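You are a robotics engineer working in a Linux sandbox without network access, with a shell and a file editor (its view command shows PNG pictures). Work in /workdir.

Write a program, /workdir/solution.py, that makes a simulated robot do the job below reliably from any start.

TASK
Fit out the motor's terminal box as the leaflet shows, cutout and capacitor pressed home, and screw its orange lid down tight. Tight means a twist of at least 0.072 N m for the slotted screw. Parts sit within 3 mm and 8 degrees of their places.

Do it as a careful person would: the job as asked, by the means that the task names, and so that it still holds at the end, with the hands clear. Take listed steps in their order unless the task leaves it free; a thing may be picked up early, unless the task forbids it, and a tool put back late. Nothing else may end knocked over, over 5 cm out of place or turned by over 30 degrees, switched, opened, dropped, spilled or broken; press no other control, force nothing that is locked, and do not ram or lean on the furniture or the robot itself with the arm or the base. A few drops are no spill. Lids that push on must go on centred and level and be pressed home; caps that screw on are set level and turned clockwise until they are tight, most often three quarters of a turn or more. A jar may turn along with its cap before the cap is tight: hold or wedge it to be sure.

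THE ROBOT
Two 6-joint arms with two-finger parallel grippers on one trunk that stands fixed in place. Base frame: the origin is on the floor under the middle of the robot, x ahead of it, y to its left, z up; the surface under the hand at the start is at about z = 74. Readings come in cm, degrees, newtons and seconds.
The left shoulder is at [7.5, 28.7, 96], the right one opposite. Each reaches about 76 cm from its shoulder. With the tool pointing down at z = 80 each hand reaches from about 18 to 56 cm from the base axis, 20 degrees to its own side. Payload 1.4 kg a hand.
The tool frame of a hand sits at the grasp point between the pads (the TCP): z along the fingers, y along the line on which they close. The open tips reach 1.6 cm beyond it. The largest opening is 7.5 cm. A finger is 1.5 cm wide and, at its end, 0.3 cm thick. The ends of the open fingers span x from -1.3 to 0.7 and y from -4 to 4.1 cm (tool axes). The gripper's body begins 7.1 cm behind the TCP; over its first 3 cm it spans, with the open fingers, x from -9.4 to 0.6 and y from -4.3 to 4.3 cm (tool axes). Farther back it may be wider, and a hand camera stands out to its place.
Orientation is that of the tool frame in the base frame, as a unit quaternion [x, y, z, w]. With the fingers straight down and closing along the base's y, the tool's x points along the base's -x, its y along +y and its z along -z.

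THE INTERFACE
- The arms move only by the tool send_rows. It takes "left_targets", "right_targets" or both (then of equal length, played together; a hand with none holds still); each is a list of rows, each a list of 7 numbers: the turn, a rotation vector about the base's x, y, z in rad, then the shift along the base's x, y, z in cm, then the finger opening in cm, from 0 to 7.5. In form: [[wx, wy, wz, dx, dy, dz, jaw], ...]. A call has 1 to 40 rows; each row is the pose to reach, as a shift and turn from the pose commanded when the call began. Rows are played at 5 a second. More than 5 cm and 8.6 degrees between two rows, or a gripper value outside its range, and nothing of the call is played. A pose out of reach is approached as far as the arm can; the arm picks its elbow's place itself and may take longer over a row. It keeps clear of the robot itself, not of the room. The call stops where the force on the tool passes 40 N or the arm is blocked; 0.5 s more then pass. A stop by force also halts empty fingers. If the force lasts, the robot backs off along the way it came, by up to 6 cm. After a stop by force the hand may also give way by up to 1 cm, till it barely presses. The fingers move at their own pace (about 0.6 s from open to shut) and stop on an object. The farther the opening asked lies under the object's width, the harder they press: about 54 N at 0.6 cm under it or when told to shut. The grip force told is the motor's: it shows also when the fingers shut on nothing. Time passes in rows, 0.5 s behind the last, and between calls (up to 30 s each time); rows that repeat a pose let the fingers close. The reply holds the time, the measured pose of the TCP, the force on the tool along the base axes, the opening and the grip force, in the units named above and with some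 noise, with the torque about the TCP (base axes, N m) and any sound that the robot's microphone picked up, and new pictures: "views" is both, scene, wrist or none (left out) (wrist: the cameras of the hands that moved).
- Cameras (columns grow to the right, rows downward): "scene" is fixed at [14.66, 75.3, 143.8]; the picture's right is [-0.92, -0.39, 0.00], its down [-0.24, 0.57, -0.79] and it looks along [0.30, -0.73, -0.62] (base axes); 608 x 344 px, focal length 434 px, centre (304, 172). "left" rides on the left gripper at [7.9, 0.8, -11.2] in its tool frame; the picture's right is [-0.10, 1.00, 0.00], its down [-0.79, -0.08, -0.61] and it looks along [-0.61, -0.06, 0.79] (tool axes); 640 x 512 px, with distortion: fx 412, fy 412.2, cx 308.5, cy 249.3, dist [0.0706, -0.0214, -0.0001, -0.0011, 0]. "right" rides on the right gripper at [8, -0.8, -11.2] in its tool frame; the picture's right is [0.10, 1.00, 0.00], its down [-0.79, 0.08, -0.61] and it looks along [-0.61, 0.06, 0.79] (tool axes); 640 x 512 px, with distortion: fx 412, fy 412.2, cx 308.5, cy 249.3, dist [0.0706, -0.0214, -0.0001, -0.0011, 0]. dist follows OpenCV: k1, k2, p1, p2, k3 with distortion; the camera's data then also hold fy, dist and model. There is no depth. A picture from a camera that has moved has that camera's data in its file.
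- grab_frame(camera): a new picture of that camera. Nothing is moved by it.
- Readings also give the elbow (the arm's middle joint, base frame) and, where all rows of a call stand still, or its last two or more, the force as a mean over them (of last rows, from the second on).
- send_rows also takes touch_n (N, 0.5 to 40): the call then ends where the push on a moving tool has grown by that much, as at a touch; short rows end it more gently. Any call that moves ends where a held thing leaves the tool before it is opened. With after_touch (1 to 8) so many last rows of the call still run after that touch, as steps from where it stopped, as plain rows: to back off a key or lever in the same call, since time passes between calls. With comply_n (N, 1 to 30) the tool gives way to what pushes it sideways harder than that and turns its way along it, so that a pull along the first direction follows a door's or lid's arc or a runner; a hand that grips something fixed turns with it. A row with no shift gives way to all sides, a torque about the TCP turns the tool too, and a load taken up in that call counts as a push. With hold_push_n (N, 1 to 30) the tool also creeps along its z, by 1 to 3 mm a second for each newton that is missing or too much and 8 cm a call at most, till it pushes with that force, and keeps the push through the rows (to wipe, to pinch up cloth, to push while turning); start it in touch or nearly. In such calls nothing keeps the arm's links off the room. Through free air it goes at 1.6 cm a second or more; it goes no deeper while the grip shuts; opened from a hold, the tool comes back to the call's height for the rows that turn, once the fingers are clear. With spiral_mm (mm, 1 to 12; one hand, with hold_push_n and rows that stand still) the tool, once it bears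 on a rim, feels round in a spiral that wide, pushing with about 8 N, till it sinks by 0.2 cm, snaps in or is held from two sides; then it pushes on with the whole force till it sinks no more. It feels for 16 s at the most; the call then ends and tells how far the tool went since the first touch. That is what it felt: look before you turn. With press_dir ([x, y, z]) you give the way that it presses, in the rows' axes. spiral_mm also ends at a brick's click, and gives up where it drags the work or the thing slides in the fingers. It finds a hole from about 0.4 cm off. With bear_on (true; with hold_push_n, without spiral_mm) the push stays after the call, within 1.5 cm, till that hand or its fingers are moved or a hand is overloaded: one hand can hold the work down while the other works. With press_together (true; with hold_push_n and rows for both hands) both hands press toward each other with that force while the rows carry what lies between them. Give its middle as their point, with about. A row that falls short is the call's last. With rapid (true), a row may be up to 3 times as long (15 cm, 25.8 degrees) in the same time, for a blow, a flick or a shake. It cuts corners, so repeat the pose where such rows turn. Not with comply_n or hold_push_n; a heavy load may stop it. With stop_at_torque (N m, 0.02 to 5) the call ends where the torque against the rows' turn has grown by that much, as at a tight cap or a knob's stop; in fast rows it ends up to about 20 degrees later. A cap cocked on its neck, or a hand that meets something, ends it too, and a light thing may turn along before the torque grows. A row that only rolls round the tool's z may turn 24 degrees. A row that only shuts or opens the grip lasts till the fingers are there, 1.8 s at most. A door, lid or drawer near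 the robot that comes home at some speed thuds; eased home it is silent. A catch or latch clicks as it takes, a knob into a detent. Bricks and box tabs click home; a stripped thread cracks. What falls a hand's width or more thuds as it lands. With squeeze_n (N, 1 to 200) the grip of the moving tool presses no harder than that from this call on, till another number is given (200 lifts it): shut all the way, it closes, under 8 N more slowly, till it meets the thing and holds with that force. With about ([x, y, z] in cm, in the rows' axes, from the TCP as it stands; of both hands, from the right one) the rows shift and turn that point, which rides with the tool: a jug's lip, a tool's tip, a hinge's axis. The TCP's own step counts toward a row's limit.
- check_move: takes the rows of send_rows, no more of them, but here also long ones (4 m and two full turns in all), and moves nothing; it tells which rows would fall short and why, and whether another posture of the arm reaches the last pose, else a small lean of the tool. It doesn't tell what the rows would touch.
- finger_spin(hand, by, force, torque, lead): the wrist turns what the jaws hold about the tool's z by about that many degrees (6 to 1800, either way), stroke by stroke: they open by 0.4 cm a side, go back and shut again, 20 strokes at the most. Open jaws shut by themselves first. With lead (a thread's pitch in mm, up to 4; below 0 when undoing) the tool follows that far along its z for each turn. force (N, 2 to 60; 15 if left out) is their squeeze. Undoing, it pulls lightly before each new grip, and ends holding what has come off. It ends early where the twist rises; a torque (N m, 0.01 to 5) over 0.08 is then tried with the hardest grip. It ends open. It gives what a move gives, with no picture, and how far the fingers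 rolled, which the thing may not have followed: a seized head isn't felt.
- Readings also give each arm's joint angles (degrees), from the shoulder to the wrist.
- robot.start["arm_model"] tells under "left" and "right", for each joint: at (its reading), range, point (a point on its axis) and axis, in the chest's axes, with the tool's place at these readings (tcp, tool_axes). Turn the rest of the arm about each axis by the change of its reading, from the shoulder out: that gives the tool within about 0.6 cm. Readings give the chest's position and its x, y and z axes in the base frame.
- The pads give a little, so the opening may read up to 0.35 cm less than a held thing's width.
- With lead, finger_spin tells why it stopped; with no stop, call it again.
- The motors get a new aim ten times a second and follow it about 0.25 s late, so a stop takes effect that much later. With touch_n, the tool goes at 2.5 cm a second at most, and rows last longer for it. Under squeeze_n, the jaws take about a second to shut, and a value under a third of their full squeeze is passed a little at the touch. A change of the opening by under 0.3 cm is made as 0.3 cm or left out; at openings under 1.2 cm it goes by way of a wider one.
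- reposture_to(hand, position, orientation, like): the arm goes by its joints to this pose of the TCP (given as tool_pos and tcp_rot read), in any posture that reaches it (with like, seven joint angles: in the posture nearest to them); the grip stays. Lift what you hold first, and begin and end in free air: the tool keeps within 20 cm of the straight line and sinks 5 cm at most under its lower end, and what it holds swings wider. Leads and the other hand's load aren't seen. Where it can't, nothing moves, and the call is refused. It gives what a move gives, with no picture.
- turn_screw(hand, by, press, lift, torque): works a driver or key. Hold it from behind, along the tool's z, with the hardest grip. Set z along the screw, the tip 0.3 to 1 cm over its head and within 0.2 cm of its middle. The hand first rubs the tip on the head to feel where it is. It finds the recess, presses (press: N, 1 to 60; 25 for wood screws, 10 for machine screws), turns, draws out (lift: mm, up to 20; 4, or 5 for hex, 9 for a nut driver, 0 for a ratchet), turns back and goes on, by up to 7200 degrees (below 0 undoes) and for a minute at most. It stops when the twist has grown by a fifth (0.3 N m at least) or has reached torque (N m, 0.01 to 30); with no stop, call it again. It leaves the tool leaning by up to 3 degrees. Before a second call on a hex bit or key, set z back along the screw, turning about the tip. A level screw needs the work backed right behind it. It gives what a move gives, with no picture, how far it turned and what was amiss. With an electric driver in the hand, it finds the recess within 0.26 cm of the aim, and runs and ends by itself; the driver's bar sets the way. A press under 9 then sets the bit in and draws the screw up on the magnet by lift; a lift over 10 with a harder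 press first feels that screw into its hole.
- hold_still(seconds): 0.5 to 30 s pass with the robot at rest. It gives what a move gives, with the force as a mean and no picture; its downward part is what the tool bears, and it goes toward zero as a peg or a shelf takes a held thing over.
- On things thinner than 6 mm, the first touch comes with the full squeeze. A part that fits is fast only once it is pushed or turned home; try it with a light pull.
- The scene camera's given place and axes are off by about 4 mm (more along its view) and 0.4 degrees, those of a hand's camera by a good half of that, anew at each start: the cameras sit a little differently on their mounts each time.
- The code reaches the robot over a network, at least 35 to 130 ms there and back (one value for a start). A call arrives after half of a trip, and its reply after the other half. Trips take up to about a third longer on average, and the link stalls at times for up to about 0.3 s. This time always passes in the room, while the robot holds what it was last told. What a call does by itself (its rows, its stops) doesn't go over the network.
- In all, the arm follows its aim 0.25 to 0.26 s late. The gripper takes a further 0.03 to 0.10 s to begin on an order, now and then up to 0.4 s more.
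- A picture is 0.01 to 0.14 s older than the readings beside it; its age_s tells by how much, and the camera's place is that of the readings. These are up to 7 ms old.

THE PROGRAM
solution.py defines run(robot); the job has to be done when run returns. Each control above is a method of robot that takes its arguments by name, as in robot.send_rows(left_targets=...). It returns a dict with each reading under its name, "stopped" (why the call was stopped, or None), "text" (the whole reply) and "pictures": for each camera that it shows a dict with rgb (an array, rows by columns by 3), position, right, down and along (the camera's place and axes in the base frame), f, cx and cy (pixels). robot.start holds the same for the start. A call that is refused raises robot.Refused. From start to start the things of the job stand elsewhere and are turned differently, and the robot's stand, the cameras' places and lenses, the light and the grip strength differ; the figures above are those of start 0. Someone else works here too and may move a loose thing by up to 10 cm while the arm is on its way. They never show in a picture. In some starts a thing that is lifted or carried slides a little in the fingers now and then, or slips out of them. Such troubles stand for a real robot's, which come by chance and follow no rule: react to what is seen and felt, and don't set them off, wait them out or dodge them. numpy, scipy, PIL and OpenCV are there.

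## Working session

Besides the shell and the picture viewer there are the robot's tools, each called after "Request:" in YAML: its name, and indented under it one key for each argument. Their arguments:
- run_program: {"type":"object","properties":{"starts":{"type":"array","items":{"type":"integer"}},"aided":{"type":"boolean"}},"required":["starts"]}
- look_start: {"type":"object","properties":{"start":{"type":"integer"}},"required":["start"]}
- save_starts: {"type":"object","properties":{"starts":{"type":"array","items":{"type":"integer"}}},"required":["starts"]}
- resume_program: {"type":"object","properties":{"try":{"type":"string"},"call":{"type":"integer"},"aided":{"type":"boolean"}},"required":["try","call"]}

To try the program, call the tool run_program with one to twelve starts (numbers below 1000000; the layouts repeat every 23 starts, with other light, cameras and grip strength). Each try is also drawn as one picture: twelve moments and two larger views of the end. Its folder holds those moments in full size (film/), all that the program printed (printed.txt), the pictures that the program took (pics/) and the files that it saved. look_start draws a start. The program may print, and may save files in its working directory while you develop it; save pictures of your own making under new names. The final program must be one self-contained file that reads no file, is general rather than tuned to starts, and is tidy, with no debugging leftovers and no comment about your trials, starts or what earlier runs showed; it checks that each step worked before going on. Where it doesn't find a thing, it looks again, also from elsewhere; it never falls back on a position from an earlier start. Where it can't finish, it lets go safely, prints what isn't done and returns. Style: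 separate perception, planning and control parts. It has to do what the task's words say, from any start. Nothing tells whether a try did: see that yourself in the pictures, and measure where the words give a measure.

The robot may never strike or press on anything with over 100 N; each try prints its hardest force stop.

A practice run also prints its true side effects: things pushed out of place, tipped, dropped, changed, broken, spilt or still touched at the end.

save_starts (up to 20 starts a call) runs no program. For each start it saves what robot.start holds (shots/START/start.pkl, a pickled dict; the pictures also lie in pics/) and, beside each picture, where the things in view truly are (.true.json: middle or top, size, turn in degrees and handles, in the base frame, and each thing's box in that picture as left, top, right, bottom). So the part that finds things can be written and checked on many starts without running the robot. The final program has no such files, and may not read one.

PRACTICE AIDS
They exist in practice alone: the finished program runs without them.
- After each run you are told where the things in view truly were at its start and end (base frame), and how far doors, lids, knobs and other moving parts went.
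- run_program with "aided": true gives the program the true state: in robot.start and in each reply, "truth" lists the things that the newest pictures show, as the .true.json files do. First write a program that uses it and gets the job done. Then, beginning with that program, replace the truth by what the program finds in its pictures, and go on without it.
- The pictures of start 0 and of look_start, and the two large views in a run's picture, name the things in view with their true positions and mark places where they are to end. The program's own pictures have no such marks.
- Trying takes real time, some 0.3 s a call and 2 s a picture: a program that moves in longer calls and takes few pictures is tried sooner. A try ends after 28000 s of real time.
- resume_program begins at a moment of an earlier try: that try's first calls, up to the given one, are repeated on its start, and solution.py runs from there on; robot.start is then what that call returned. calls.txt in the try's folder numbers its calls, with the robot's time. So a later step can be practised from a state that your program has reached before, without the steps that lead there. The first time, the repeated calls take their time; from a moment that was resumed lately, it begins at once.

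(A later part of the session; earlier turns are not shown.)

```bash
cd /workdir; cat src/70_fitting.py
```

```text
class Load:
    """A part in a hand: its grip is its pose in the tool's frame."""

    def __init__(self, hand, part, grip, width):
        self.hand, self.part, self.grip, self.width = hand, part, grip, width

    def felt(self):
        return -0.36 < self.hand.opening - self.width < 0.25

    def like(self, grip):
        return angle_between(self.grip, grip) < 5 and np.linalg.norm((self.grip - grip)[:3, 3]) < 0.3

    def easiest(self, stations, space, nearer=0.0):
        """The station at which the part is best let go as it is held now, with the fingers allowed nearer to things."""
        eased = [Station(s.pose, s.spare, s.rise, s.touch - nearer, s.delicate) for s in stations]
        return easiest_stop(eased, space, self.grip, self.width)

    def check(self, view, screens=(), least=2.0):
        """Makes sure that the part is still held; returns whether it has moved by more than least pixels."""
        fit = fit_held(view, self.part, self.grip, screens)
        if not self.felt() or fit.share < 0.45:
            raise Trouble(f"the {self.part.name} is not in the fingers as it should be")
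        before = view.tool @ self.grip
        ends = np.array([self.part.low, self.part.high])
        moved = np.abs(view.project(ends, fit.pose) - view.project(ends, before)).max() > least
        if moved:
            self.grip = inverse(view.tool) @ fit.pose
        return moved


class Site:
    """The box, or the lid once it is on, as one arm's camera last saw it, with the parts that are in it."""

    def __init__(self, cell, hand):
        self.cell, self.hand, self.pose = cell, hand, cell.box
        self.shape = LID.shape if any(part is LID for part, _ in cell.placed) else BOX
        self.parts = [(part.shape, seat) for part, seat in cell.placed if self.shape is BOX or part is SCREW]

    def screens(self):
        return [(shape, self.pose @ seat) for shape, seat in self.parts + [(self.shape, np.eye(4))]]

    def sight(self, held=()):
        """Takes a picture and fits the site's pose to it; held lists shapes and their grips."""
        return self.fit_to(self.hand.look(), held)

    def fit_to(self, view, held=(), wide=False):
        screens = self.screens()[:-1] + [(shape, view.tool @ grip) for shape, grip in held]
        known, tilt = self.pose, 0.7
        if self.shape is not BOX:
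            known, tilt = frame(rz(heading(known[:3, 0])), known[:3, 3]), 0.5
            self.shape = closed_box(self.cell.lid_slip, *walls_in_view(view, known))
        self.fit = track_box(view, self.shape, known, belief((tilt, tilt, 0.7), 0.5), screens, wide)
        if self.fit.share < 0.45 or self.fit.count < 25:
            self.cell.astray = True
            raise Trouble("the box does not look as expected")
        self.pose = self.fit.pose
        if self.fit.share > 0.8 and self.fit.count > 90:
            self.cell.follow_box(self.pose)
        return view


class Approach:
    """A held part on its way to a seat. Offsets are those of its lowest point, in the site's axes."""

    flicker, spread = 2.0, 1.0

    def __init__(self, load, site, station, space, rng):
        self.load, self.hand, self.site, self.station, self.space, self.rng = load, load.hand, site, station, space, rng
        self.seating, self.doubt, self.first_grip = SEATINGS[load.part], None, load.grip
        self.seat = shift(z=-self.seating.release) @ inverse(site.pose) @ station.pose

    def tool(self, offset):
        return self.site.pose @ shift(*offset) @ self.seat @ inverse(self.load.grip)

    def offset(self):
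        foot = [self.load.part.low * Z]
        return (apply(inverse(self.site.pose) @ self.hand.pose @ self.load.grip, foot) - apply(self.seat, foot))[0]

    def sight(self):
        view = self.site.sight([(self.load.part.shape, self.load.grip)])
        if self.load.check(view, self.site.screens(), self.flicker if self.doubt else 2.0) or self.doubt is None:
            sight = unit((view.tool @ self.load.grip - view.pose)[:3, 3]) @ self.site.pose[:3, :3]
            self.doubt = Doubt(sight, self.spread, self.rng)
            if not (self.load.like(self.first_grip) or self.load.easiest([self.station], self.space, 0.3)):
                raise Trouble(f"the {self.load.part.name} has slid too far in the fingers")

    def first_aim(self):
        return np.zeros(3)

    def is_inside(self, aim):
        return (self.offset() - aim)[2] < self.seating.inside

    def work_in(self, command, height):
        """Pushes straight down on a part that is only part of the way in, and rocks it a little."""
        if height < self.seating.inside:
            return
        for newtons in (3, 6):
            here = self.offset()
            for sway in (0.25 * X, -0.25 * X, 0.25 * Y, -0.25 * Y, 0 * Z):
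                self.hand.bear(self.tool(here + sway - 0.3 * Z), (self.site.pose @ self.seat)[:3, 3], newtons, 1)
            if self.offset()[2] < self.seating.inside - 0.25:
                break
        self.sight()

    def find_way_in(self, tries=30):
        """Touches down lightly till the part sinks past the height at which a miss is stopped, correcting the
        command each time by a share of the miss that the camera saw. Returns the command for the seat."""
        seating, entry, doubt = self.seating, max(self.seating.ledges), None
        self.hand.reach(self.tool((0, 0, entry + 0.7)), 0.3)
        self.sight()
        for count in range(tries):
            if doubt is not self.doubt:
                aim = self.first_aim()
                doubt, command, since = self.doubt, self.tool(aim), count
            command[2, 3] = self.tool(aim)[2, 3]
            self.hand.dip(command, *((entry + 0.7, seating.trial) if count > since else (entry + 1, entry + 0.5)))
            self.sight()
            if (self.offset() - aim)[2] < entry - 0.2 and np.linalg.norm(self.offset()[:2]) < 0.5:
                self.work_in(command, (self.offset() - aim)[2])
            last, miss, inside = aim, self.offset() - aim, self.is_inside(aim)
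            aside = np.linalg.norm(miss[:2])
            if inside and aside < 0.5 and abs(miss[1]) < seating.slack * (1 + count / 10):
                return command
            if not inside and count > since and doubt is self.doubt:
                self.doubt.stopped_at(self.offset(), seating.ledges)
                aim, miss = self.doubt.aim(self.rng), miss * min(1.0, 0.5 / aside)
            command[:3, 3] += self.site.pose[:3, :3] @ (aim - last - max(0.4, 1 / (1 + 0.4 * (count - since))) * miss)
        raise Trouble(f"the {self.load.part.name} does not go in")

    def lower(self, command):
        """Lowers the part that has found its way in, and pushes on it."""
        if self.seating.push:
            heights = np.arange(self.seating.trial, -0.1, -0.3)
            self.hand.follow([self.hand.arm.solve(shift(z=z) @ command) for z in (*heights, -0.1)])
        for newtons in np.arange(3, self.seating.push + 1, 3):
            if not self.hand.snapped:
                self.hand.bear(shift(z=-0.1) @ command, (self.site.pose @ self.seat)[:3, 3], newtons)
        self.hand.ease()

    def go_in(self):
        self.sight()
        self.lower(self.find_way_in())


class HeldTooDeep(Trouble):
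    """A screw does not stand out far enough from the fingertips."""


class Threading(Approach):
    """A screw on its way through the lid into the box. The pictures don't tell its height well, so that is felt,
    and it is let go only when it stands in the thread."""

    flicker, spread, groundings, leeway = 4.0, 1.7, 0, 0.0

    def first_aim(self):
        """Touches the lid beside the hole."""
        beside = 0.4 * np.sign(self.seat[:3, 3]) * (1, 1, 0)
        command = self.tool(beside)
        self.hand.dip(command, SHANK_LENGTH + 1, SHANK_LENGTH + 0.5)
        self.sight()
        command[:2, 3] -= self.site.pose[:2, :2] @ (self.offset() - beside)[:2]
        self.hand.dip(command, SHANK_LENGTH + 0.7, self.seating.trial - 0.1)
        self.sight()
        self.doubt.stopped_at(self.offset(), self.seating.ledges)
        return self.doubt.aim(self.rng)

    def chances(self):
        """How likely it is that the screw is past the box's rim, and that it is down in the thread."""
        levels = min(self.seating.ledges) - 0.08, SCREW_STANDS + 0.14 + self.leeway
        return [self.doubt.chance_below(self.offset()[2], level) for level in levels]

    def is_inside(self, aim):
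        """Whether the screw is surely past the box's rim, or likely so with the fingertips down on the lid. It
        has to reach the thread, too: a screw that is let go above that may jump out."""
        past, down = self.chances()
        grounded = lowest_point(inverse(self.site.pose) @ self.hand.pose, self.hand.opening) < LID_PLATE + 0.1
        inside = past > (0.4 if grounded else 0.9)
        self.groundings += grounded and not inside
        if self.groundings > 2 or inside and down < 0.4:
            raise HeldTooDeep("the fingertips meet the lid before the screw is in")
        return inside

    def work_in(self, command, height):
        """Lowers the screw, and commands it farther down where the joints' friction holds the arm back."""
        for beyond in (0.0, 0.35, 0.7):
            self.hand.follow([self.hand.arm.solve(shift(z=z - beyond) @ command) for z in (0.35, 0.2, 0.0, 0.0)])
            self.sight()
            past, down = self.chances()
            if past < 0.3 or down > 0.8:
                break


class Covering(Approach):
    """The lid on its way onto the box. It hides the box, which is therefore sighted from beside it."""

    def lookouts(self):
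        """Offsets at which the box is in sight: on both sides of it where the arm can get there."""
        offsets = np.array([(x, 0, self.seating.above) for x in (-5.5, 5.5, -4, 4)])
        tools = np.array([self.tool(offset) for offset in offsets])
        cost = sum(self.space.work_cost(shift(z=z) @ tools, self.load.width) for z in (0, 1))
        if not np.isfinite(cost).any():
            raise Trouble("the box cannot be seen past the lid")
        return offsets[np.isfinite(cost)][:2]

    def aim_from(self, lookouts):
        poses = []
        for offset in lookouts:
            self.hand.reach(self.tool(offset + Z))
            self.hand.dip(self.tool(offset), 1, 0)
            self.sight()
            poses.append(self.site.pose)
        self.site.pose = poses[0] @ from_twist(twist(inverse(poses[0]) @ poses[-1]) / 2)
        self.hand.reach(self.tool(self.seating.above * Z))

    def hover(self):
        """The command that brings the lid right over the box, as it lies in the fingers after that."""
        for _ in range(4):
            command = self.hand.land(self.tool(0 * Z), 1.7, 0.9)
            if not self.load.check(self.hand.look()):
                return command
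        raise Trouble("the lid keeps sliding in the fingers")

    def set_on(self, command):
        """Lowers the lid till its lips are between the walls, and a little to one side if they land on these.
        Returns whether that worked."""
        asides, aim = itertools.cycle((0.1, -0.1, 0.2, -0.2, 0.0)), 0.0
        for count in range(11):
            self.hand.dip(command, 1.5, self.seating.trial)
            x, y, z = self.offset()
            inside = z < self.seating.inside + 0.006 * count
            if inside and abs(y) < self.seating.slack * (1 + count / 3):
                return True
            if not inside and count % 2 and self.load.check(self.hand.look(), least=4.0):
                break
            aim, gain = x if inside else next(asides) if abs(x - aim) < 0.06 else aim, max(0.7 - 0.1 * count, 0.4)
            command = shift(*self.site.pose[:3, :3] @ (0.7 * (aim - x), -gain * y, 0)) @ command
        self.hand.reach(shift(z=self.seating.above) @ self.hand.pose, 0.3)
        return False

    def go_in(self):
        for _ in range(3):
            self.load.check(self.hand.look())
            self.aim_from(self.lookouts())
            if self.set_on(self.hover()):
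                return
        raise Trouble("the lid does not go onto the box")


class Driver:
    """Turns one screw home with the fingertips, stroke by stroke."""

    def __init__(self, site, tools):
        self.site, self.hand, self.tools = site, site.hand, tools
        self.commands, self.sure, self.press = None, 0, STROKE_PRESS

    def miss(self):
        """How far the fingertips are from where a stroke begins."""
        return (apply(self.hand.pose, [TIP_Z * Z]) - apply(self.site.pose @ self.tools[0], [TIP_Z * Z]))[0]

    def take_hold(self):
        """Comes down around the head and shuts the fingers on it; the camera checks the first landings."""
        hand = self.hand
        for count in range(8):
            hand.dip(self.commands[0], STROKE_LIFT, -self.press)
            if self.sure < 2 or np.linalg.norm(self.miss()[:2]) > 0.15:
                self.site.sight()
                miss = self.miss()
                self.commands[:, :2, 3] -= (0.8 if count == self.sure == 0 else 0.5) * miss[:2]
                self.commands[:, 2, 3] = (self.site.pose @ self.tools)[:, 2, 3]
                self.sure = self.sure + 1 if np.linalg.norm(miss[:2]) < 0.12 else 0
                if np.linalg.norm(miss[:2]) > 0.2:
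                    continue
                if miss[2] > 0.25 and self.press < 0.6:
                    self.press += 0.1
            hand.set_jaw(0)
            if 0.6 < hand.opening < 1.1:
                return
            self.sure = 0
            self.let_go(0)
        raise Trouble("a screw's head cannot be gripped")

    def let_go(self, step):
        """Opens the fingers at a step of the stroke. Shut ones rise first, lest they wedge between head and hood."""
        if self.hand.opening < 0.6:
            self.hand.follow([self.hand.arm.solve(shift(z=STROKE_LIFT) @ self.commands[step])] * 3)
        self.hand.set_jaw(STROKE_OPENING)

    def stroke(self):
        """One turn and the way back; returns the degrees turned and whether the twist ended the turn."""
        hand, tight = self.hand, False
        self.take_hold()
        postures = hand.arm.solve(shift(z=-self.press) @ self.commands)
        try:
            hand.follow([*postures[1:], postures[-1]], stop_at_torque=TIGHT_TORQUE)
        except Stopped as stop:
            tight, self.sure = "torque" in str(stop), min(self.sure, 1)
        reached = int(np.argmin(np.linalg.norm(postures - hand.posture, axis=1)))
        turned, held = 5.0 * reached, hand.opening > 0.6
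        self.let_go(reached)
        hand.follow(hand.arm.solve(shift(z=STROKE_LIFT) @ self.commands[[reached, *range(reached, -1, -1)]]))
        return turned * held, tight and held and turned < 45

    def tighten(self, degrees):
        """Strokes till the twist has stopped two of them in a row; False if these degrees don't lead to that."""
        self.site.sight()
        self.commands, stops = self.site.pose @ self.tools, 0
        while degrees > 0 and stops < 2:
            turned, tight = self.stroke()
            degrees, stops = degrees - max(turned, 30), stops + 1 if tight else 0
        return stops == 2


class Fitter(Workcell):
    """Takes the parts from the bench and puts them into their places."""

    def __init__(self, robot):
        super().__init__(robot)
        self.aimed, self.raked = None, []
        self.depths, self.manner, self.balks = collections.defaultdict(float), None, 0

    def grip_deeper(self, by):
        """Changes how far the fingertips go past a screw's head when they come as they did last time."""
        self.depths[self.manner] = np.clip(self.depths[self.manner] + by, -0.3, 0.3)

    def touch_down(self, hand, thing, move):
        """Sets the open fingertips on the bench, which tells how far away that is, and then around a thing: the
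        nearer to their lowest corner, the less they have to keep clear of the place that it goes to. If they land
        on something beside it, they are opened less."""
        lean = (thing.pose @ move.tool)[2, 0]
        self.manner = hand.name, lean > 0
        depth = 0.17 * (lean > 0) + (-0.05 if move.final else 0.19) + self.depths[self.manner]
        grasp = move.tool @ shift(x=2 * lean * depth)
        command = thing.pose @ grasp
        for count in range(7):
            hand.dip(command, 1.5, -0.5 if count else -0.7)
            thing.pose = pose = find_at_fingertips(hand.look(), thing)
            miss = (pose @ grasp - hand.pose)[:2, 3]
            if lowest_point(hand.pose, hand.opening) > PERCHED and hand.jaw > move.width + 1.0:
                hand.set_jaw(hand.jaw - 0.35)
            elif np.hypot(*miss @ rz(heading(hand.pose[:3, 1]))[:2, :2] * (0.45, 1)) < 0.1 + 0.025 * count:
                return
            command = frame((pose @ grasp)[:3, :3], (*(command[:2, 3] + miss / (1 + 0.3 * count)), (pose @ grasp)[2, 3]))
        raise Trouble(f"the fingers do not get around the {thing.part.name}")

    def pick(self, thing, move):
        hand, part = self.hands[move.hand], thing.part
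        self.travel(hand, hand.arm.solve(shift(z=BENCH_RISE) @ thing.pose @ move.tool), move.opening)
        pose = find_again(mask_out(hand.look(), self.touching(thing)), thing)
        if pose is None:
            if thing.on_box():
                self.lose(thing)
            raise Trouble(f"the {part.name} is no longer where it was")
        thing.pose = pose
        if part is SCREW:
            self.touch_down(hand, thing, move)
        else:
            hand.settle(shift(z=0.8) @ pose @ move.tool, (0.1, 0.1, 0.3), 3)
            hand.reach(pose @ move.tool, 0.3)
        self.load = self.pinch_askew(hand, thing, move) if move.askew else self.grip_squarely(hand, thing, move)
        by_an_edge = part is SCREW and hand.opening < 0.735 and self.depths[self.manner] < 0.2
        if by_an_edge or not self.load.felt():
            if part is SCREW:
                self.grip_deeper(0.12)
            self.let_go(BENCH_RISE, BENCH_SPARE)
            raise Trouble(f"the fingers did not close on the {part.name} as they should")
        self.loose = [t for t in self.loose if t is not thing and (t.part is not part or part is SCREW)]
        hand.reach(shift(z=BENCH_RISE) @ hand.pose)
        hand.rest()
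        if not move.askew:
            self.load.check(hand.look(), least=0.0)

    def grip_squarely(self, hand, thing, move):
        grip = move.grip.copy()
        grip[[0, 2], 3] = (inverse(hand.pose) @ thing.pose)[[0, 2], 3]
        hand.set_jaw(0)
        return Load(hand, thing.part, grip, move.width)

    def pinch_askew(self, hand, thing, move):
        """Shuts the jaws while the tool sinks, so that the lower finger stays down."""
        posture = hand.arm.solve(shift(z=-move.sink - 0.3 * (thing.part is not LID)) @ hand.pose)
        hand.jaw = (hand.jaw + move.width) / 2
        hand.send([hand.command + posture - hand.posture], 0.2)
        hand.set_jaw(0)
        return Load(hand, thing.part, move.grip, max(hand.opening, 0.7))

    def rake(self, thing, move):
        """Sets the fingertips down behind a part, or on its far edge, and draws it along the bench."""
        hand = self.hands[move.hand]
        self.travel(hand, hand.arm.solve(shift(z=RAKE_RISE) @ thing.pose @ move.tool), move.opening)
        seen = find_again(hand.look(), thing)
        start = (thing.pose if seen is None else frame(thing.pose[:3, :3], seen[:3, 3])) @ move.tool
        hand.settle(shift(z=0.7) @ start, (0.1, 0.1, 0.3), 3)
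        hand.reach(shift(z=-0.5) @ start, 0.3)
        self.raked.append((thing.pose[:3, 3], unit(move.stroke)))
        thing.pose = shift(*move.stroke - 0.7 * unit(move.stroke)) @ thing.pose
        hand.reach(shift(*move.stroke - 0.5 * Z) @ start, 0.15)
        hand.reach(shift(*move.stroke + RAKE_RISE * Z) @ start, 0.3)
        hand.rest()

    def let_go(self, rise, spare):
        hand, width = self.load.hand, max(self.load.width, self.load.hand.opening)
        hand.set_jaw(width + spare)
        self.load = None
        hand.reach(shift(z=rise) @ hand.pose, 0.3)
        hand.rest()

    def free_stop(self):
        """The station on the bench at which the held part is set down most easily."""
        load, space = self.load, self.space(self.load.hand)
        stops = bench_stops(load.part, {0} | set().union(*load.part.detours), space, self.clutter, self.box)
        tight = [Station(stop.pose, 0.5, stop.rise, -0.3) for stop in stops]
        for options in (stops, tight, [any_way_up(stop, load.part, load.grip, load.width) for stop in stops]):
            stop = load.easiest(options, space)
            if stop:
                return stop
        raise Missing(f"there is no room to set the {load.part.name} down")

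    def put_down(self, station=None):
        """Sets the held part down on the bench: at this station if the part lies well in the fingers for that."""
        load, hand = self.load, self.load.hand
        for _ in range(3):
            station, grip = station or self.free_stop(), load.grip
            self.travel(hand, hand.arm.solve(shift(z=station.rise) @ station.pose @ inverse(grip)))
            if hand.opening < EMPTY:
                raise Trouble(f"the {load.part.name} has slipped out of the fingers")
            load.width = load.width if load.felt() else hand.opening
            with contextlib.suppress(Trouble):
                load.check(hand.look())
            if load.like(grip) or load.easiest([station], self.space(hand), 0.4):
                break
            station = None
        else:
            raise Trouble(f"the {load.part.name} keeps sliding in the fingers")
        hand.reach(shift(z=-0.7) @ station.pose @ inverse(load.grip), 0.15)
        hand.ease()
        rest = int(np.argmax([rest[2, :3] @ station.pose[2, :3] for rest in load.part.rests]))
        self.loose.append(Thing(load.part, rest, hand.pose @ load.grip))
        self.aimed = None
        self.let_go(station.rise, station.spare)

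    def insert(self, station):
        """Sets the held part into its seat and lets go. The site and the seat that it aims at are kept."""
        hand, kind = self.load.hand, {LID: Covering, SCREW: Threading}.get(self.load.part, Approach)
        approach = kind(self.load, Site(self, hand), station, self.space(hand), self.rng)
        self.travel(hand, hand.arm.solve(approach.tool(approach.seating.above * Z)))
        self.aimed = approach.site, approach.seat
        for either in self.hands.values():
            either.snapped = False
        try:
            approach.leeway = 0.05 * self.balks
            approach.go_in()
        except HeldTooDeep:
            self.grip_deeper(-0.12)
            self.balks += 1
            raise
        self.balks = 0
        self.let_go(station.rise, station.spare)

    def poise(self, place, newtons, opening, yaws):
        """Brings the fingertips over a place in the box's frame. Returns the hand, the tool's pose with them at
        the place, and where that is."""
        plan = plan_press([self.space(hand) for hand in self.usable], self.box @ shift(*place), newtons, opening, yaws)
        if plan is None:
            raise Missing("the fingertips cannot get to it")
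        hand, tool = self.hands[plan[0]], inverse(self.box) @ plan[1]
        site = Site(self, hand)
        self.travel(hand, hand.arm.solve(shift(z=3) @ self.box @ tool), opening)
        site.sight()
        hand.settle(shift(z=0.9) @ site.pose @ tool, (0.08, 0.08, 0.2), 3)
        return hand, site.pose @ tool, apply(site.pose, [place])[0]

    def centre_capacitor(self, seat):
        """Slides the capacitor along its clips by shutting the fingers lightly on its two ends."""
        hand, tool, _ = self.poise(seat[:3, 3] + 0.7 * Z, 0, FULL_OPENING, (0, 180))
        hand.settle(tool, (0.15, 0.06, 0.15), 3)
        hand.set_jaw(2 * CAPACITOR.high[1] - 0.2, 5)
        hand.set_jaw(FULL_OPENING)
        hand.reach(shift(z=3) @ tool, 0.3)

    def press_home(self, part, seat):
        """Presses on a part's top with the fingertips, harder and harder till it is heard to snap."""
        opening, sunk = (1.4, 0.25) if part is CAPACITOR else (0.0, 0.0)
        yaws = [yaw for yaw in range(0, 360, 10) if not opening or abs(wrap(yaw - 90, 180)) <= 30]
        hand, tool, top = self.poise(seat[:3, 3] + (part.high - sunk) * Z, HARDEST_PRESS, opening, yaws)
        hand.reach(shift(z=-0.25) @ tool, 0.15)
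        with contextlib.suppress(Stopped):
            hand.press(shift(z=-0.25) @ tool, top)
        hand.follow([hand.arm.solve(tool)], 0.5)
        hand.reach(shift(z=3) @ tool, 0.3)

    def goals(self, part, seats):
        """The stations at which a part is let go over these seats."""
        seating, (spare, touch) = SEATINGS[part], {LID: (1.2, 0.1), SCREW: (0.7, 0.0)}.get(part, (0.5, 0.1))
        rise = seating.above - seating.release
        return [Station(self.box @ shift(z=seating.release) @ seat, spare, rise, touch, part is SCREW) for seat in seats]

    def plan(self, thing, goals):
        """The first move that brings a loose part towards one of the goals, or None."""
        part, spaces = thing.part, [self.space(hand, thing) for hand in self.usable]
        if part is SCREW and thing.rest:
            return plan_topple(thing, spaces, self.clutter, self.rng)
        stops = functools.partial(bench_stops, part, part.detours[thing.rest], spaces[0], self.clutter, self.box)
        moves = plan_moves(part, on_bench(part, thing.pose), goals, stops, spaces)
        move = moves[0] if moves else plan_fetch(thing, stops(), spaces, self.rng)
        drifts = [way for place, way in self.raked if np.linalg.norm(place - thing.pose[:3, 3]) < 6][-1:]
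        return move if move and not move.doubtful() else plan_rake(thing, spaces, self.clutter, self.rng, drifts) or move

    def next_move(self, thing, goals):
        """Plans a move. Where there is no sure one, more looks clear the map, and then its margins are cut."""
        views, move = [], None
        for count, self.clutter.slack in enumerate((0.0, 0.0, 0.7, 1.5)):
            if count:
                views.append(self.look_at(thing.pose[:3, 3], 25, views))
                self.study(views[-1:])
            move = self.plan(thing, goals) or move
            if move and not move.doubtful():
                break
        if move is None:
            raise Missing(f"the {thing.part.name} lies where it cannot be gripped")
        return move

    def target(self, move, goals):
        """The station that a move can end at, given how the part truly lies in the fingers; or None."""
        if self.load.like(move.grip):
            return move.target
        stations, nearer = (goals, 0.12) if move.final else ([move.target], 0.4)
        return self.load.easiest(stations, self.space(self.load.hand), nearer)

    def recover(self):
        """After trouble: lifts the hand clear and, if it still holds a part, sets that down on the bench."""
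        for hand in self.out:
            with contextlib.suppress(Stopped):
                if not self.load and hand.jaw < hand.opening - 0.3:
                    hand.set_jaw(hand.opening + 0.8)
                if hand.opening < hand.jaw - 0.5 and hand.opening < 1.5:
                    hand.set_jaw(0)
                hand.lead = np.zeros(6)
                hand.reach(shift(z=np.clip(RIM_Z + 5 - hand.pose[2, 3], 0, 3)) @ hand.pose, 0.3)
                hand.rest()
        if self.load and self.load.hand.opening >= EMPTY:
            self.put_down()
        elif self.load:
            self.lost.append(self.load.hand.pose[:3, 3])
            self.load = None
        views = []
        while self.astray and len(views) < 3:
            views.append(self.look_at(self.box[:3, 3], 26, views, steepest=35))
            with contextlib.suppress(Trouble):
                Site(self, self.hands[views[-1].hand]).fit_to(views[-1], wide=True)
```

```bash
cd /workdir; cat src/80_steps.py
```

```text
class Job(Fitter):
    """The leaflet's steps, each tried till it is seen to have worked."""

    def __init__(self, robot):
        super().__init__(robot)
        self.holes = [frame(pos=hole + LID_PLATE * Z) for hole in HOLES]

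    def persist(self, step, tries=10):
        """Does a step, and starts it over after any trouble that may be mended."""
        for attempt in range(tries):
            try:
                if attempt:
                    self.recover()
                return step()
            except Trouble as trouble:
                if isinstance(trouble, Missing) or attempt == tries - 1:
                    raise
                print(f"Trying again: {trouble}.")
            finally:
                if self.clutter:
                    self.clutter.slack = 0.0

    def look_over(self):
        self.persist(self.survey, 3)
        self.map_bench(list(PARTS) + [SCREW] * (len(self.holes) - 1))

    def bring(self, part, seats):
        """Fetches a part, if need be by way of other places on the bench, and sets it into one of the seats."""
        goals = self.goals(part, seats)
        for _ in range(6):
            thing = self.locate(part)
            move = self.next_move(thing, goals)
            if move.stroke is not None:
                self.rake(thing, move)
                continue
            self.pick(thing, move)
            station = self.target(move, goals)
            if station and move.final:
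                self.insert(station)
                return
            self.put_down(station)
        raise Trouble(f"the {part.name} does not get any nearer to its place")

    def sightings_of(self, place, distance, count=3, near=None, **wishes):
        """Pictures of a place in the box's frame from several sides, each with the site fitted to it. If a hand
        is near a site and looks down on the place, its picture comes first."""
        views = []
        if near and unit((near.hand.pose @ near.hand.mount)[:3, 3] - apply(self.box, [place])[0])[2] > 0.6:
            with contextlib.suppress(Trouble):
                yield near.sight(), near
        for _ in range(count):
            views.append(self.look_at(apply(self.box, [place])[0], distance, views, **wishes))
            site = Site(self, self.hands[views[-1].hand])
            with contextlib.suppress(Trouble):
                yield site.fit_to(views[-1]), site

    def seated(self, part, site, seat):
        """How far a part is from its seat, or None if it isn't there. Pictures that show it near its seat have to
        outnumber those that show it well away."""
        votes, tolerance = 0, {CAPACITOR: (0.3, 0.8, 0.45), SCREW: (0.45, 0.45, 0.6)}.get(part, (0.3, 0.3, 0.45))
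        for view, site in self.sightings_of(seat[:3, 3], 18, 4, site):
            pose = find_seated(view, part, site.pose @ seat, site.screens())
            if pose is not None:
                offset = (inverse(site.pose) @ pose - seat)[:3, 3]
                miss = np.linalg.norm(offset / tolerance)
                votes += int(miss < 1) - int(miss > 1.5)
                if votes > 0:
                    return offset
        return None

    def install(self, part, seats):
        """Sets a part into one of the seats, unless it has dropped into one in a try that went wrong. Returns
        the seat and how far the part is from it."""
        for fresh in (False, True):
            if fresh:
                self.bring(part, seats)
            if self.aimed:
                site, seat = self.aimed[0], self.aimed[1] @ shift(z=SCREW_STANDS * (part is SCREW))
                offset = self.seated(part, site if fresh else None, seat)
                self.aimed = None
                if offset is not None:
                    self.placed.append((part, seat))
                    return seat, offset
        self.lost.append(self.box[:3, 3])
        raise Trouble(f"the {part.name} is not in its place")

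    def fit(self, part):
        seat, offset = self.persist(functools.partial(self.install, part, part.seats))
        off_centre = itertools.chain([abs(offset[1]) > 0.15], itertools.repeat(True))

        def home():
            return not SEATINGS[part].snaps or any(hand.snapped for hand in self.hands.values())

        def press():
            if not home() and part is CAPACITOR and next(off_centre):
                self.centre_capacitor(seat)
            if not home():
                self.press_home(part, seat)
            if not home():
                raise Trouble(f"the {part.name} has not snapped home")

        self.persist(press, 4)

    def lid_offset(self):
        """The lid's pose in the box's frame, seen from the side; None if no picture shows it on the box."""
        views = []
        for _ in range(4):
            views.append(self.look_at(self.box[:3, 3] - Z, 22, views, self.box[:3, 0], 72, apply(self.box, WALLS.points)))
            offset = lid_on_box(views[-1], self.box)
            if offset is not None:
                return offset
        return None

    def cover(self):
        """Puts the lid on, and lifts and sets it again till its holes are over the box's."""
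        aim = np.eye(4)
        for count in range(6):
            self.bring(LID, [aim @ seat for seat in LID.seats])
            self.aimed = None
            self.placed.append((LID, np.eye(4)))
            offset = self.lid_offset()
            if offset is not None and abs(offset[1, 3]) < LID_PLAY + 0.02 * count and offset[2, 3] < LID_LIP / 2:
                self.lid_slip = offset[1, 3]
                self.holes = [shift(y=-self.lid_slip) @ hole for hole in self.holes]
                return
            self.placed.pop()
            self.loose.append(Thing(LID, 0, self.box))
            self.loose[-1].pose = self.box @ (np.eye(4) if offset is None else offset)
            aim = aim if offset is None or abs(offset[1, 3]) > 0.25 else shift(y=-0.7 * offset[1, 3]) @ aim
        raise Trouble("the lid does not sit squarely on the box")

    def screw_in(self, hole):
        """The entry of the screw that stands in a hole, among the placed parts; or None."""
        return next((p for p in self.placed if p[0] is SCREW and np.allclose(hole[:2, 3], p[1][:2, 3])), None)

    def start_screw(self, holes):
        """Stands a screw in whichever of these holes is free and easiest."""
        seats = [hole @ turn for hole in holes if not self.screw_in(hole) for turn in SCREW.seats]
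        self.persist(functools.partial(self.install, SCREW, seats), 12)

    def screw_height(self, hole):
        """How high a screw's head stands over the lid, seen from the side; None if no picture shows it."""
        for view, site in self.sightings_of(hole[:3, 3], 15, along=self.box[:3, 1], steepest=65):
            height = head_height(view, site.pose @ hole, site.screens())
            if height is not None:
                return height
        return None

    def tighten(self, hole):
        screw = self.screw_in(hole)
        others = self.placed = [entry for entry in self.placed if entry is not screw]
        try:
            plan = plan_strokes([self.space(hand) for hand in self.usable], (self.box @ hole)[:3, 3])
            if plan is None:
                raise Missing("the screw cannot be reached for turning")
            hand = self.hands[plan[0]]
            self.travel(hand, hand.arm.solve(shift(z=STROKE_LIFT + 1) @ plan[1][0]), STROKE_OPENING)
            tight = Driver(Site(self, hand), inverse(self.box) @ plan[1]).tighten(1.4 * SCREW_TURN)
            hand.reach(shift(z=1.5) @ hand.pose)
            height = self.screw_height(hole)
        finally:
            self.placed = others + [screw]
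        if not tight or height is None or height > SCREW_SEATED + 0.15:
            raise Trouble("a screw is not yet tight on the lid")
        self.placed = others + [(SCREW, hole @ shift(z=SCREW_SEATED))]

    def screw_down(self, hole):
        """Tightens the screw in a hole. If that fails and it turns out not to be there, it is set anew."""
        for last in (False, False, True):
            if not self.screw_in(hole):
                self.start_screw([hole])
            try:
                return self.persist(functools.partial(self.tighten, hole), 2)
            except Trouble as trouble:
                if last or isinstance(trouble, Missing):
                    raise
            self.recover()
            screw = self.screw_in(hole)
            self.placed = [entry for entry in self.placed if entry is not screw]
            if self.seated(SCREW, None, screw[1]) is None:
                self.lost.append((self.box @ hole)[:3, 3])
            else:
                self.placed.append(screw)

    def steps(self):
        """Each step's name, the step, and whether the later ones depend on it."""
        yield "look over the bench", self.look_over, True
        for part in FITTINGS:
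            yield f"fit the {part.name}", functools.partial(self.fit, part), True
        yield "put the lid on", functools.partial(self.persist, self.cover), True
        for number in range(len(self.holes)):
            yield f"set screw {number + 1}", functools.partial(self.start_screw, self.holes), False
        for number in (0, 3, 1, 2):
            yield f"tighten the screw in hole {number + 1}", functools.partial(self.screw_down, self.holes[number]), False

    def withdraw(self):
        """Sets down what a hand still holds and takes both arms away from the work."""
        for step in (self.recover, *(functools.partial(self.park, hand) for hand in self.hands.values())):
            try:
                self.persist(step, 3)
            except Exception as trouble:
                print(f"While withdrawing: {trouble}.")


def run(robot):
    job, undone, blocked = Job(robot), [], False
    for name, step, needed in job.steps():
        try:
            if not blocked:
                step()
                continue
        except Exception as trouble:
            print(f"Could not {name}: {trouble}.")
            job.withdraw()
            blocked = needed or job.load is not None
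        undone.append(name)
    job.withdraw()
    print("Not done: " + "; ".join(undone) + "." if undone else "The box is fitted out and its lid is screwed down.")
```

```bash
cd /workdir; cat src/40_planning.py | sed -n 1,400p
```

```text
# ======================================================================================
# Planning: what is in the way, free paths, viewpoints, grasps and regrasps.
# ======================================================================================

FAR, BENCH_SPARE, BENCH_RISE, RAKE_RISE = 4.0, 1.2, 2.5, 1.2
STROKE_OPENING, STROKE_LIFT, FORK = 1.8, 1.5, 0.55
JOINT_REACH = np.array([40.0, 40.0, 35.0, 22.0, 16.0, 10.0])


class Obstacle:
    """A cuboid whose edges along its z may be rounded, as far as to a cylinder."""

    def __init__(self, pose, half, rounding=0.0):
        self.pose, self.half, self.rounding = pose, np.array(half, float), rounding
        self.extent = np.abs(pose[:3, :3]) @ self.half

    def distance(self, points):
        out = np.abs((points - self.pose[:3, 3]) @ self.pose[:3, :3]) - self.half
        section = out[:, :2] + self.rounding
        side = np.linalg.norm(np.maximum(section, 0), axis=1) + np.minimum(section.max(1), 0) - self.rounding
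        return np.hypot(np.maximum(side, 0), np.maximum(out[:, 2], 0)) + np.minimum(np.maximum(side, out[:, 2]), 0)


def bounds(pose, points):
    low, high = np.min(points, 0), np.max(points, 0)
    return Obstacle(pose @ frame(pos=(low + high) / 2), (high - low) / 2)


def part_obstacles(part, pose):
    if part is CAPACITOR:
        return [Obstacle(pose @ frame(rx(90), (0, -0.2, 0)), (1.5, 1.5, 3.1), 1.5)]
    return [bounds(pose, solid) for solid in part.shape.solids] if part is LID else [bounds(pose, part.shape.points)]


def motor_obstacles(box, slack):
    def barrel(y0, y1, radius):
        return Obstacle(box @ frame(rx(90), (0, (y0 + y1) / 2, -8.3)), (radius, radius, (y1 - y0) / 2), radius)

    things = [barrel(-7, 7, 5.7 - slack), barrel(7, 10, 5.0 - slack), barrel(-9.6, -7, 3.6), barrel(-11.8, -9, 0.8)]
    things += [bounds(box, MOTOR_FOOT)] + [bounds(box, s) for s in BOX.solids]
    things += [Obstacle(box @ shift(x, y, -1.2), (0.6, 0.6, 1.2), 0.6) for x, y, _ in HOLES]
    things += [bounds(box, cuboid(-0.9, 0.9, -1.1, 1.1, -0.6, 0) + SOCKET)]
    for side in (-1, 1):
        things += [bounds(box, cuboid(x - 0.25, x + 0.25, side, side * 1.8, 0, 2.1) + CLIPS) for x in (-1.65, 1.65)]
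    return things


DECK = bounds(np.eye(4), np.vstack([PLATFORM.points - 0.3, PLATFORM.points + 0.3]))
STAND = [DECK, Obstacle(shift(-3, 0, 130), (4, 4, 42), 4), Obstacle(shift(5, 0, 60), (9, 9, 27), 9)]
ARM_RADII = np.array([3.9, 3.3, 4.5, 4, 4, 4.5, 5, 5, 4, 4, 4])


def ball_grid(xs, ys, z, radius):
    return [(x, y, z, radius) for x in xs for y in ys]


def hand_balls(name, opening):
    """Spheres (x, y, z, radius) in the tool's frame that stand for the fingers, the gripper and its camera."""
    sections, balls = np.vstack([FINGER, FINGER_ROOT[1:]])[::-1], []
    for z in (1.37, 1.0, 0.55, 0.0, -0.7, -1.5, -2.4, -3.5, -4.8, -6.2):
        back, front, thick = (np.interp(z, sections[:, 0], sections[:, k]) for k in (1, 2, 3))
        count = int(np.ceil((front - back - thick) / max(0.45, 0.9 * thick))) + 1
        xs = np.linspace(back + thick / 2, front - thick / 2, count)
        balls += ball_grid(xs, np.array([-1, 1]) * (opening + thick) / 2, z, thick / 2 * (1 if z > -1 else 1.25))
    balls += ball_grid(np.linspace(-8.3, -0.5, 4), np.linspace(-3.3, 3.3, 4), -8.5, 1.9)
    camera = CAMERA_MOUNT[name][:3, 3] - CAMERA_MOUNT[name][:3, 2]
    balls += [(*camera, 2.4), (-4.4, 0, -12.5, 3.7), (-4.4, 0, -16.6, 4.0)]
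    return np.array(balls + ball_grid((0.8, 2.8, 4.8), (camera[1] / 2,), -12.0, 1.1))


def carried_balls(part, grip):
    axes = [np.linspace(a, b, int((b - a) / 1.6) + 2) for a, b in zip(part.low, part.high)]
    points = np.stack(np.meshgrid(*axes), -1).reshape(-1, 3)
    return np.c_[apply(grip, points), np.full(len(points), 0.1)]


def place_balls(arm, postures, balls):
    """Centres and radii of the hand's spheres and then the arm's, for an array of postures."""
    tool, axes, joints = arm.chain(postures)
    shoulder, elbow, pitch, wrist = (joints[:, k] for k in (1, 2, 3, 4))
    links = [wrist + 6.0 * axes[:, 4], wrist + 3.5 * axes[:, 4]]
    links += [pitch + t * (elbow - pitch) for t in (0, 0.2, 0.4, 0.6, 0.8, 1)]
    links += [shoulder + t * (elbow - shoulder) for t in (0.7, 0.45, 0.2)]
    return np.concatenate([apply(tool, balls[:, :3]), np.stack(links, 1)], 1), np.r_[balls[:, 3], ARM_RADII]


def arm_obstacles(arm, posture, opening):
    """An arm at rest, for the other one to keep away from."""
    tool, _, joints = arm.chain(posture)
    things = [bounds(tool, cuboid(-9.4, 1, -3 - opening / 2, 3 + opening / 2, -20, TIP_Z))]
    things += [bounds(tool, cuboid(0, 11, -3, 3, -14.5, -9.5))]
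    for a, b in zip(joints[1:4], joints[2:5]):
        turn = Rotation.align_vectors([b - a], [Z])[0].as_matrix()
        things.append(Obstacle(frame(turn, (a + b) / 2), (5.5, 5.5, np.linalg.norm(b - a) / 2 + 5), 5.5))
    return things


class Space:
    """The room in which one arm may move."""

    def __init__(self, arm, obstacles, floor=TABLE_Z):
        self.arm, self.name, self.obstacles, self.floor = arm, arm.name, STAND + list(obstacles), floor

    def distance(self, points, reach):
        """How far points are from the nearest obstacle, where that is less than reach."""
        gap = np.full(len(points), float(reach))
        low, high = points.min(0) - reach, points.max(0) + reach
        for thing in self.obstacles:
            centre = thing.pose[:3, 3]
            if np.all(centre + thing.extent > low) and np.all(centre - thing.extent < high):
                near = np.flatnonzero(np.abs(points[:, 2] - centre[2]) < thing.extent[2] + reach)
                near = near[np.all(np.abs(points[near, :2] - centre[:2]) < thing.extent[:2] + reach, 1)]
                gap[near] = np.minimum(gap[near], thing.distance(points[near]))
        return gap

    def gaps(self, postures, balls):
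        """The clearance of each of the hand's spheres, then of the arm's, for each posture."""
        centres, radii = place_balls(self.arm, postures, balls)
        gap = self.distance(centres.reshape(-1, 3), FAR + 5).reshape(centres.shape[:2])
        gap = np.minimum(gap, centres[..., 2] - self.floor)
        hand = slice(0, len(balls))
        for own in (centres[:, -1:], centres[:, -2:-1], centres[:, -3:-2], self.arm.base - 2 * Z):
            gap[:, hand] = np.minimum(gap[:, hand], np.linalg.norm(centres[:, hand] - own, axis=2) - 5.5)
        return np.minimum(gap - radii, FAR)[:, :-1]

    def clearance(self, postures, balls):
        return self.gaps(np.atleast_2d(postures), balls).min(1)

    def strain(self, postures):
        """A cost that grows towards the joints' limits and a straight elbow; infinite beyond them."""
        room = self.arm.room(postures)
        bend = np.degrees(postures[..., 2] - JOINT_LOW[2])
        cost = (np.maximum(11 - room, 0) / 6) ** 2 + (np.maximum(26 - bend, 0) / 15) ** 2
        return np.where(room > 3, cost, np.inf)

    def work_cost(self, tools, opening, touch=0.1, penalty=np.inf):
        """The cost of working at these tool poses. Only the fingertips may come as close as touch; whatever comes
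        too close adds the penalty."""
        postures = self.arm.solve(tools)
        cost = self.strain(postures)
        open_ = np.flatnonzero(np.isfinite(cost))
        if len(open_):
            balls = hand_balls(self.name, opening)
            need = np.r_[np.interp(balls[:, 2], (-7, -2, 0.5), (0.6, 0.3, touch)), np.ones(len(ARM_RADII) - 1)]
            spare = (self.gaps(postures[open_], balls) - need) / (need + 0.3 - touch)
            least = spare.min(1)
            cost[open_] += 1.5 * np.maximum(1 - least, 0) ** 2 + np.where(least > 0, 0, penalty)
        return cost

    def in_view(self, tools, point):
        """Whether the hand's camera has a free line of sight to a point from these tool poses."""
        cameras = (tools @ CAMERA_MOUNT[self.name])[:, None, :3, 3]
        way = cameras + np.linspace(0.2, 0.9, 8)[:, None] * (point - cameras)
        return self.distance(way.reshape(-1, 3), 1).reshape(len(tools), -1).min(1) > 0.3


def resampled(path, step):
    """Postures at even steps along a path, with its two ends."""
    way = np.r_[0, np.cumsum(np.linalg.norm(np.diff(path, axis=0) * JOINT_REACH, axis=1))]
    at = np.linspace(0, way[-1], int(way[-1] / step) + 2)
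    return np.stack([np.interp(at, way, angles) for angles in np.transpose(path)], 1)


def between(a, b):
    return resampled([a, b], 1.5)[1:]


class Route:
    """The search for postures from start to goal that keep a margin, except near these two."""

    def __init__(self, space, start, goal, balls, margin, rng):
        self.space, self.balls, self.margin, self.rng = space, balls, margin, rng
        self.ends = np.array([start, goal])
        self.at_ends = space.clearance(self.ends, balls) - 0.15

    def free_count(self, steps):
        """How many of these postures are free before the first that is not."""
        away = np.linalg.norm((steps[:, None] - self.ends) * JOINT_REACH, axis=2)
        need = np.minimum(self.margin, (self.at_ends + 0.06 * self.margin * away).min(1))
        for begin in range(0, len(steps), 12):
            blocked = self.space.clearance(steps[begin : begin + 12], self.balls) < need[begin : begin + 12]
            if blocked.any():
                return begin + blocked.argmax()
        return len(steps)

    def grow(self, tree, target):
        """Extends a tree of paths towards a posture; returns the share of the way that it got."""
        path = min(tree, key=lambda p: np.linalg.norm((p[-1] - target) * JOINT_REACH))
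        steps = between(path[-1], target)
        count = self.free_count(steps)
        if count:
            tree.append(np.vstack([path, steps if count == len(steps) else steps[: count * 2 // 3 + 1]]))
        return count / len(steps)

    def straightened(self, path):
        """A path with as few detours of any joint as random short cuts leave."""
        for _ in range(80):
            i, j = np.sort(np.clip(self.rng.integers(-5, len(path) + 5, 2), 0, len(path) - 1))
            joints = self.rng.random(6) < self.rng.choice([0.3, 0.7, 1.0])
            if j - i > 2 and joints.any():
                cut = resampled(np.where(joints, np.linspace(path[i], path[j], j - i + 1), path[i : j + 1]), 1.5)
                if self.free_count(cut) == len(cut):
                    path = np.vstack([path[:i], cut, path[j + 1 :]])
        return path

    def find(self, rounds):
        trees = [[end[None]] for end in self.ends]
        if self.grow(trees[0], self.ends[1]) == 1:
            return self.ends
        low, high = self.space.arm.limits()
        low, high = np.minimum(low + 0.07, self.ends.min(0)), np.maximum(high - 0.07, self.ends.max(0))
        for k in range(rounds):
            own, other, spread = trees[k % 2], trees[1 - k % 2], self.rng.choice([0.15, 0.4, 0.9])
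            target = np.clip(self.ends[k % 2] + self.rng.normal(0, spread, 6) - (0, spread, 0, 0, 0, 0), low, high)
            if self.grow(own, target) > 0 and self.grow(other, own[-1][-1]) == 1:
                return resampled(self.straightened(np.vstack([trees[0][-1], trees[1][-1][-2::-1]])), 2.8)
        return None


def way_out(space, posture, balls, later):
    """Postures on a straight way up or back from one that is close to things, to where the later spheres have room."""
    tool, best = space.arm.forward(posture), (space.clearance(posture, later)[0] + 0.1, posture[None])
    for way in (Z, unit(Z - tool[:3, 2]), -tool[:3, 2]) * bool(best[0] < 2.3):
        line = np.vstack([posture, space.arm.solve(frame(pos=np.outer(np.arange(1, 6), way)) @ tool)])
        smooth = (np.abs(np.diff(line, axis=0)).max(1) < 0.25) & (space.arm.room(line[1:]) > 2)
        for last in 1 + np.flatnonzero(np.cumprod(smooth & (np.diff(space.clearance(line, balls)) > -0.1))):
            best = max(best, (min(space.clearance(line[last], later)[0], 2.5) - 0.03 * last, line[: last + 1]), key=first)
    return best[1]


def plan_path(space, start, goal, balls, rng):
    """Postures that lead to a goal, closely spaced near things so that the arm goes slowly there; or None."""
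    for margin, rounds in ((3.0, 120), (1.8, 250), (0.9, 400)):
        path = Route(space, start, goal, balls, margin, rng).find(rounds)
        if path is not None:
            legs = [resampled(path[k : k + 2], 1.2)[1:] for k in range(len(path) - 1)]
            return np.vstack([leg[np.r_[space.clearance(leg, balls)[:-1] < 1.8, True]] for leg in legs])
    return None


Grasps = collections.namedtuple("Grasps", "tool width cost")


@functools.lru_cache(maxsize=None)
def all_grasps(part):
    """All ways to hold a part: the tool's pose in the part's frame, the width and a cost for each."""
    tools, widths, costs = [], [], []
    for rank, (axis, width, centres) in enumerate(part.holds):
        across = unit(np.cross(axis, X if axis[1] else Y))
        for side in (axis, -axis):
            turns = np.array([np.cross(side, across), side, across]).T @ ry(np.arange(0, 360, 5))
            for off_centre, centre in enumerate(centres):
                for shallow, (x, z) in enumerate(part.pads):
                    tools.append(frame(turns, centre - turns @ (x, 0, z)))
                    widths += [width] * len(turns)
                    costs += [0.3 * rank + 0.4 * shallow + 0.6 * (off_centre > 0)] * len(turns)
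    return Grasps(np.vstack(tools), np.array(widths), np.array(costs))


def lean_of(tools):
    return np.degrees(np.arccos(np.clip(-tools[..., 2, 2], -1, 1)))


def lean_cost(tools):
    """Upright tools are preferred, and those whose camera looks down on the work."""
    lean = lean_of(tools)
    sight = np.degrees(np.arccos(np.clip(0.5 * tools[..., 2, 0] - 0.866 * tools[..., 2, 2], -1, 1)))
    return np.where(lean < 66, (lean / 40) ** 2 + (sight / 65) ** 4, np.inf)


class Station:
    """A pose at which a part is taken or left, with the jaws' spare opening, the height to come from, how near
    the fingertips may come to things, and the station at which the part comes to rest once it is let go. At a
    delicate one, the tool should not lean far, and its camera should look down on the part."""

    def __init__(self, pose, spare, rise, touch=0.1, delicate=False):
        self.pose, self.spare, self.rise, self.touch, self.delicate = pose, spare, rise, touch, delicate
        self.settles = self

    def rough_costs(self, space, grasps):
        tools = self.pose @ grasps.tool
        cost = lean_cost(tools) + self.delicate * (0.8 * np.maximum(lean_of(tools) - 44, 0) + 2.5 * (tools[:, 2, 0] < 0))
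        open_ = np.flatnonzero(np.isfinite(cost))
        cost[open_] += space.strain(space.arm.solve(tools[open_]))
        if DECK.distance(self.pose[None, :3, 3])[0] < 16:
            cameras = (shift(z=self.rise) @ tools @ CAMERA_MOUNT[space.name])[:, :3, 3]
            for share in np.linspace(0.2, 0.9, 8):
                cost[DECK.distance(cameras + share * (self.pose[:3, 3] - cameras)) < 0.6] = np.inf
        return cost

    def costs(self, space, grasps, wanted):
        """The cost of each wanted grasp here, with the straight way up from it."""
        cost = np.where(wanted, self.rough_costs(space, grasps), np.inf)
        for width in np.unique(grasps.width):
            opening = min(width + self.spare, FULL_OPENING)
            for height, weight in ((0, 1.0), (self.rise, 0.3), (self.rise / 3, 0.0)):
                open_ = np.flatnonzero(np.isfinite(cost) & (grasps.width == width))
                more = space.work_cost(shift(z=height) @ self.pose @ grasps.tool[open_], opening, self.touch)
                cost[open_] += np.where(np.isfinite(more), weight * np.minimum(more, 99), np.inf)
        return cost


def on_bench(part, pose):
    return Station(pose, BENCH_SPARE, BENCH_RISE, -0.05 if part is SCREW else 0.15)


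def bench_stops(part, rests, space, clutter, box, count=4):
    """Stations at free places of the bench, in every direction that fits: some that are easy to reach for each
    arm, and some for both. A part that has to be turned over may also be let go while it still leans."""
    steps, core = np.arange(-38, 39), min(part.radius, part.high[0] + 1.0)
    places = np.array([(x, y, 0) for x in steps for y in steps]) + (*box[:2, 3], TABLE_Z + 0.5)
    places = places[clutter.bare_around(places, max(int(core), 4))]
    room = space.distance(places, 20) - core
    left, right = (np.abs(np.linalg.norm((places - base)[:, :2], axis=1) - 36) for base in ARM_BASE.values())
    merit = np.where(room > 1.0, 3 * np.sqrt(room.clip(0, 10)), -np.inf) - 0.8 * np.maximum(9 - clutter.inland(places), 0)
    ways = [(rest, twin) for rest in rests for twin in ((0, 180) if part.yaw_range(rest) > 180 and rest else (0,))]
    poses, body = [], carried_balls(part, np.eye(4))[:, :3]
    for effort in [np.maximum(left, right), left, right] * count:
        if np.isfinite(merit).any():
            place = places[np.argmax(merit - 0.3 * effort)]
            merit[np.linalg.norm(places - place, axis=1) < 6] = -np.inf
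            poses += [part.resting(rest, place, yaw) @ frame(rz(twin)) for yaw in range(0, 360, 30) for rest, twin in ways]
    stops = [on_bench(part, pose) for pose in poses if space.distance(apply(pose, body), 3).min() > 1.3]
    turned_over = any(0 < rest < len(FLAT_RESTS) for rest in rests)
    for flat, tip in zip(stops * turned_over, itertools.cycle((ry(13), rx(13), ry(-13), rx(-13), ry(13)))):
        tipped = flat.pose @ frame(tip)
        if np.abs(flat.pose[2, :3]).max() > 0.99:
            stops.append(on_bench(part, shift(z=TABLE_Z - apply(tipped, part.shape.points)[:, 2].min()) @ tipped))
            stops[-1].settles = flat
    return stops


class Move:
    """One pick and place: by which hand, with which grasp, and whereto. The jaws come with the tool at a pose in
    the part's frame; if that is askew, they turn the part as they shut and it ends with another grip. A move with
    a stroke doesn't grip at all, but rakes the part along the bench."""

    def __init__(self, hand, tool, width, target, final, cost):
        self.hand, self.tool, self.width, self.target, self.final, self.cost = hand, tool, width, target, final, cost
        self.grip, self.opening, self.askew, self.sink = inverse(tool), min(width + BENCH_SPARE, FULL_OPENING), False, 0.0
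        self.stroke = None

    def doubtful(self):
        return self.askew and self.cost > 8


def plan_moves(part, source, goals, stops, spaces, bias=0.0):
    """The cheapest chain of moves from a station to one of the goals, by way of stops on the bench if needed."""
    grasps = all_grasps(part)
    own = np.tile(grasps.cost + 4.0, len(spaces))
    everything = np.ones(len(own), bool)

    def exact(station, wanted):
        return np.concatenate([station.costs(s, grasps, w) for s, w in zip(spaces, np.split(wanted, len(spaces)))])

    def move(column, target, final, cost):
        hand, index = divmod(column, len(grasps.cost))
        return Move(spaces[hand].name, grasps.tool[index], grasps.width[index], target, final, cost)

    take = exact(source, everything) + own + bias
    at_goals = np.array([exact(goal, everything) for goal in goals])
    leave = 2 * at_goals.min(0)
    if not (np.isfinite(take).any() and np.isfinite(leave).any()):
        return None
    column = int(np.argmin(take + leave))
    best = [move(column, goals[at_goals[:, column].argmin()], True, (take + leave)[column])]
    if best[0].cost < take.min() + leave.min() + 4.0:
        return best
    stops = stops()
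    table = np.array([np.concatenate([s.rough_costs(space, grasps) for space in spaces]) for s in stops])
    checked, settled = np.zeros(len(stops), bool), np.array([stops.index(stop.settles) for stop in stops], int)
    for most in (2, 3, 4):
        while len(stops):
            held, rested = [take], []
            for _ in range(most - 1):
                rested.append((held[-1] + table).min(1))
                held.append((rested[-1][:, None] + table[settled]).min(0) + own)
            column = int(np.argmin(held[-1] + leave))
            cost = (held[-1] + leave)[column]
            if not cost < best[0].cost:
                break
            moves, used = [move(column, goals[at_goals[:, column].argmin()], True, cost)], []
            for before, at_stop in zip(held[-2::-1], rested[::-1]):
                used.append(int(np.argmin(at_stop + table[settled, column])))
                column = int(np.argmin(before + table[used[-1]]))
                moves.insert(0, move(column, stops[used[-1]], False, cost))
            used += list(settled[used])
            if checked[used].all():
                best = moves
                break
            for row in set(used):
                if not checked[row]:
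                    table[row], checked[row] = exact(stops[row], np.isfinite(table[row])), True
        if np.isfinite(best[0].cost):
            return best
    return None
```

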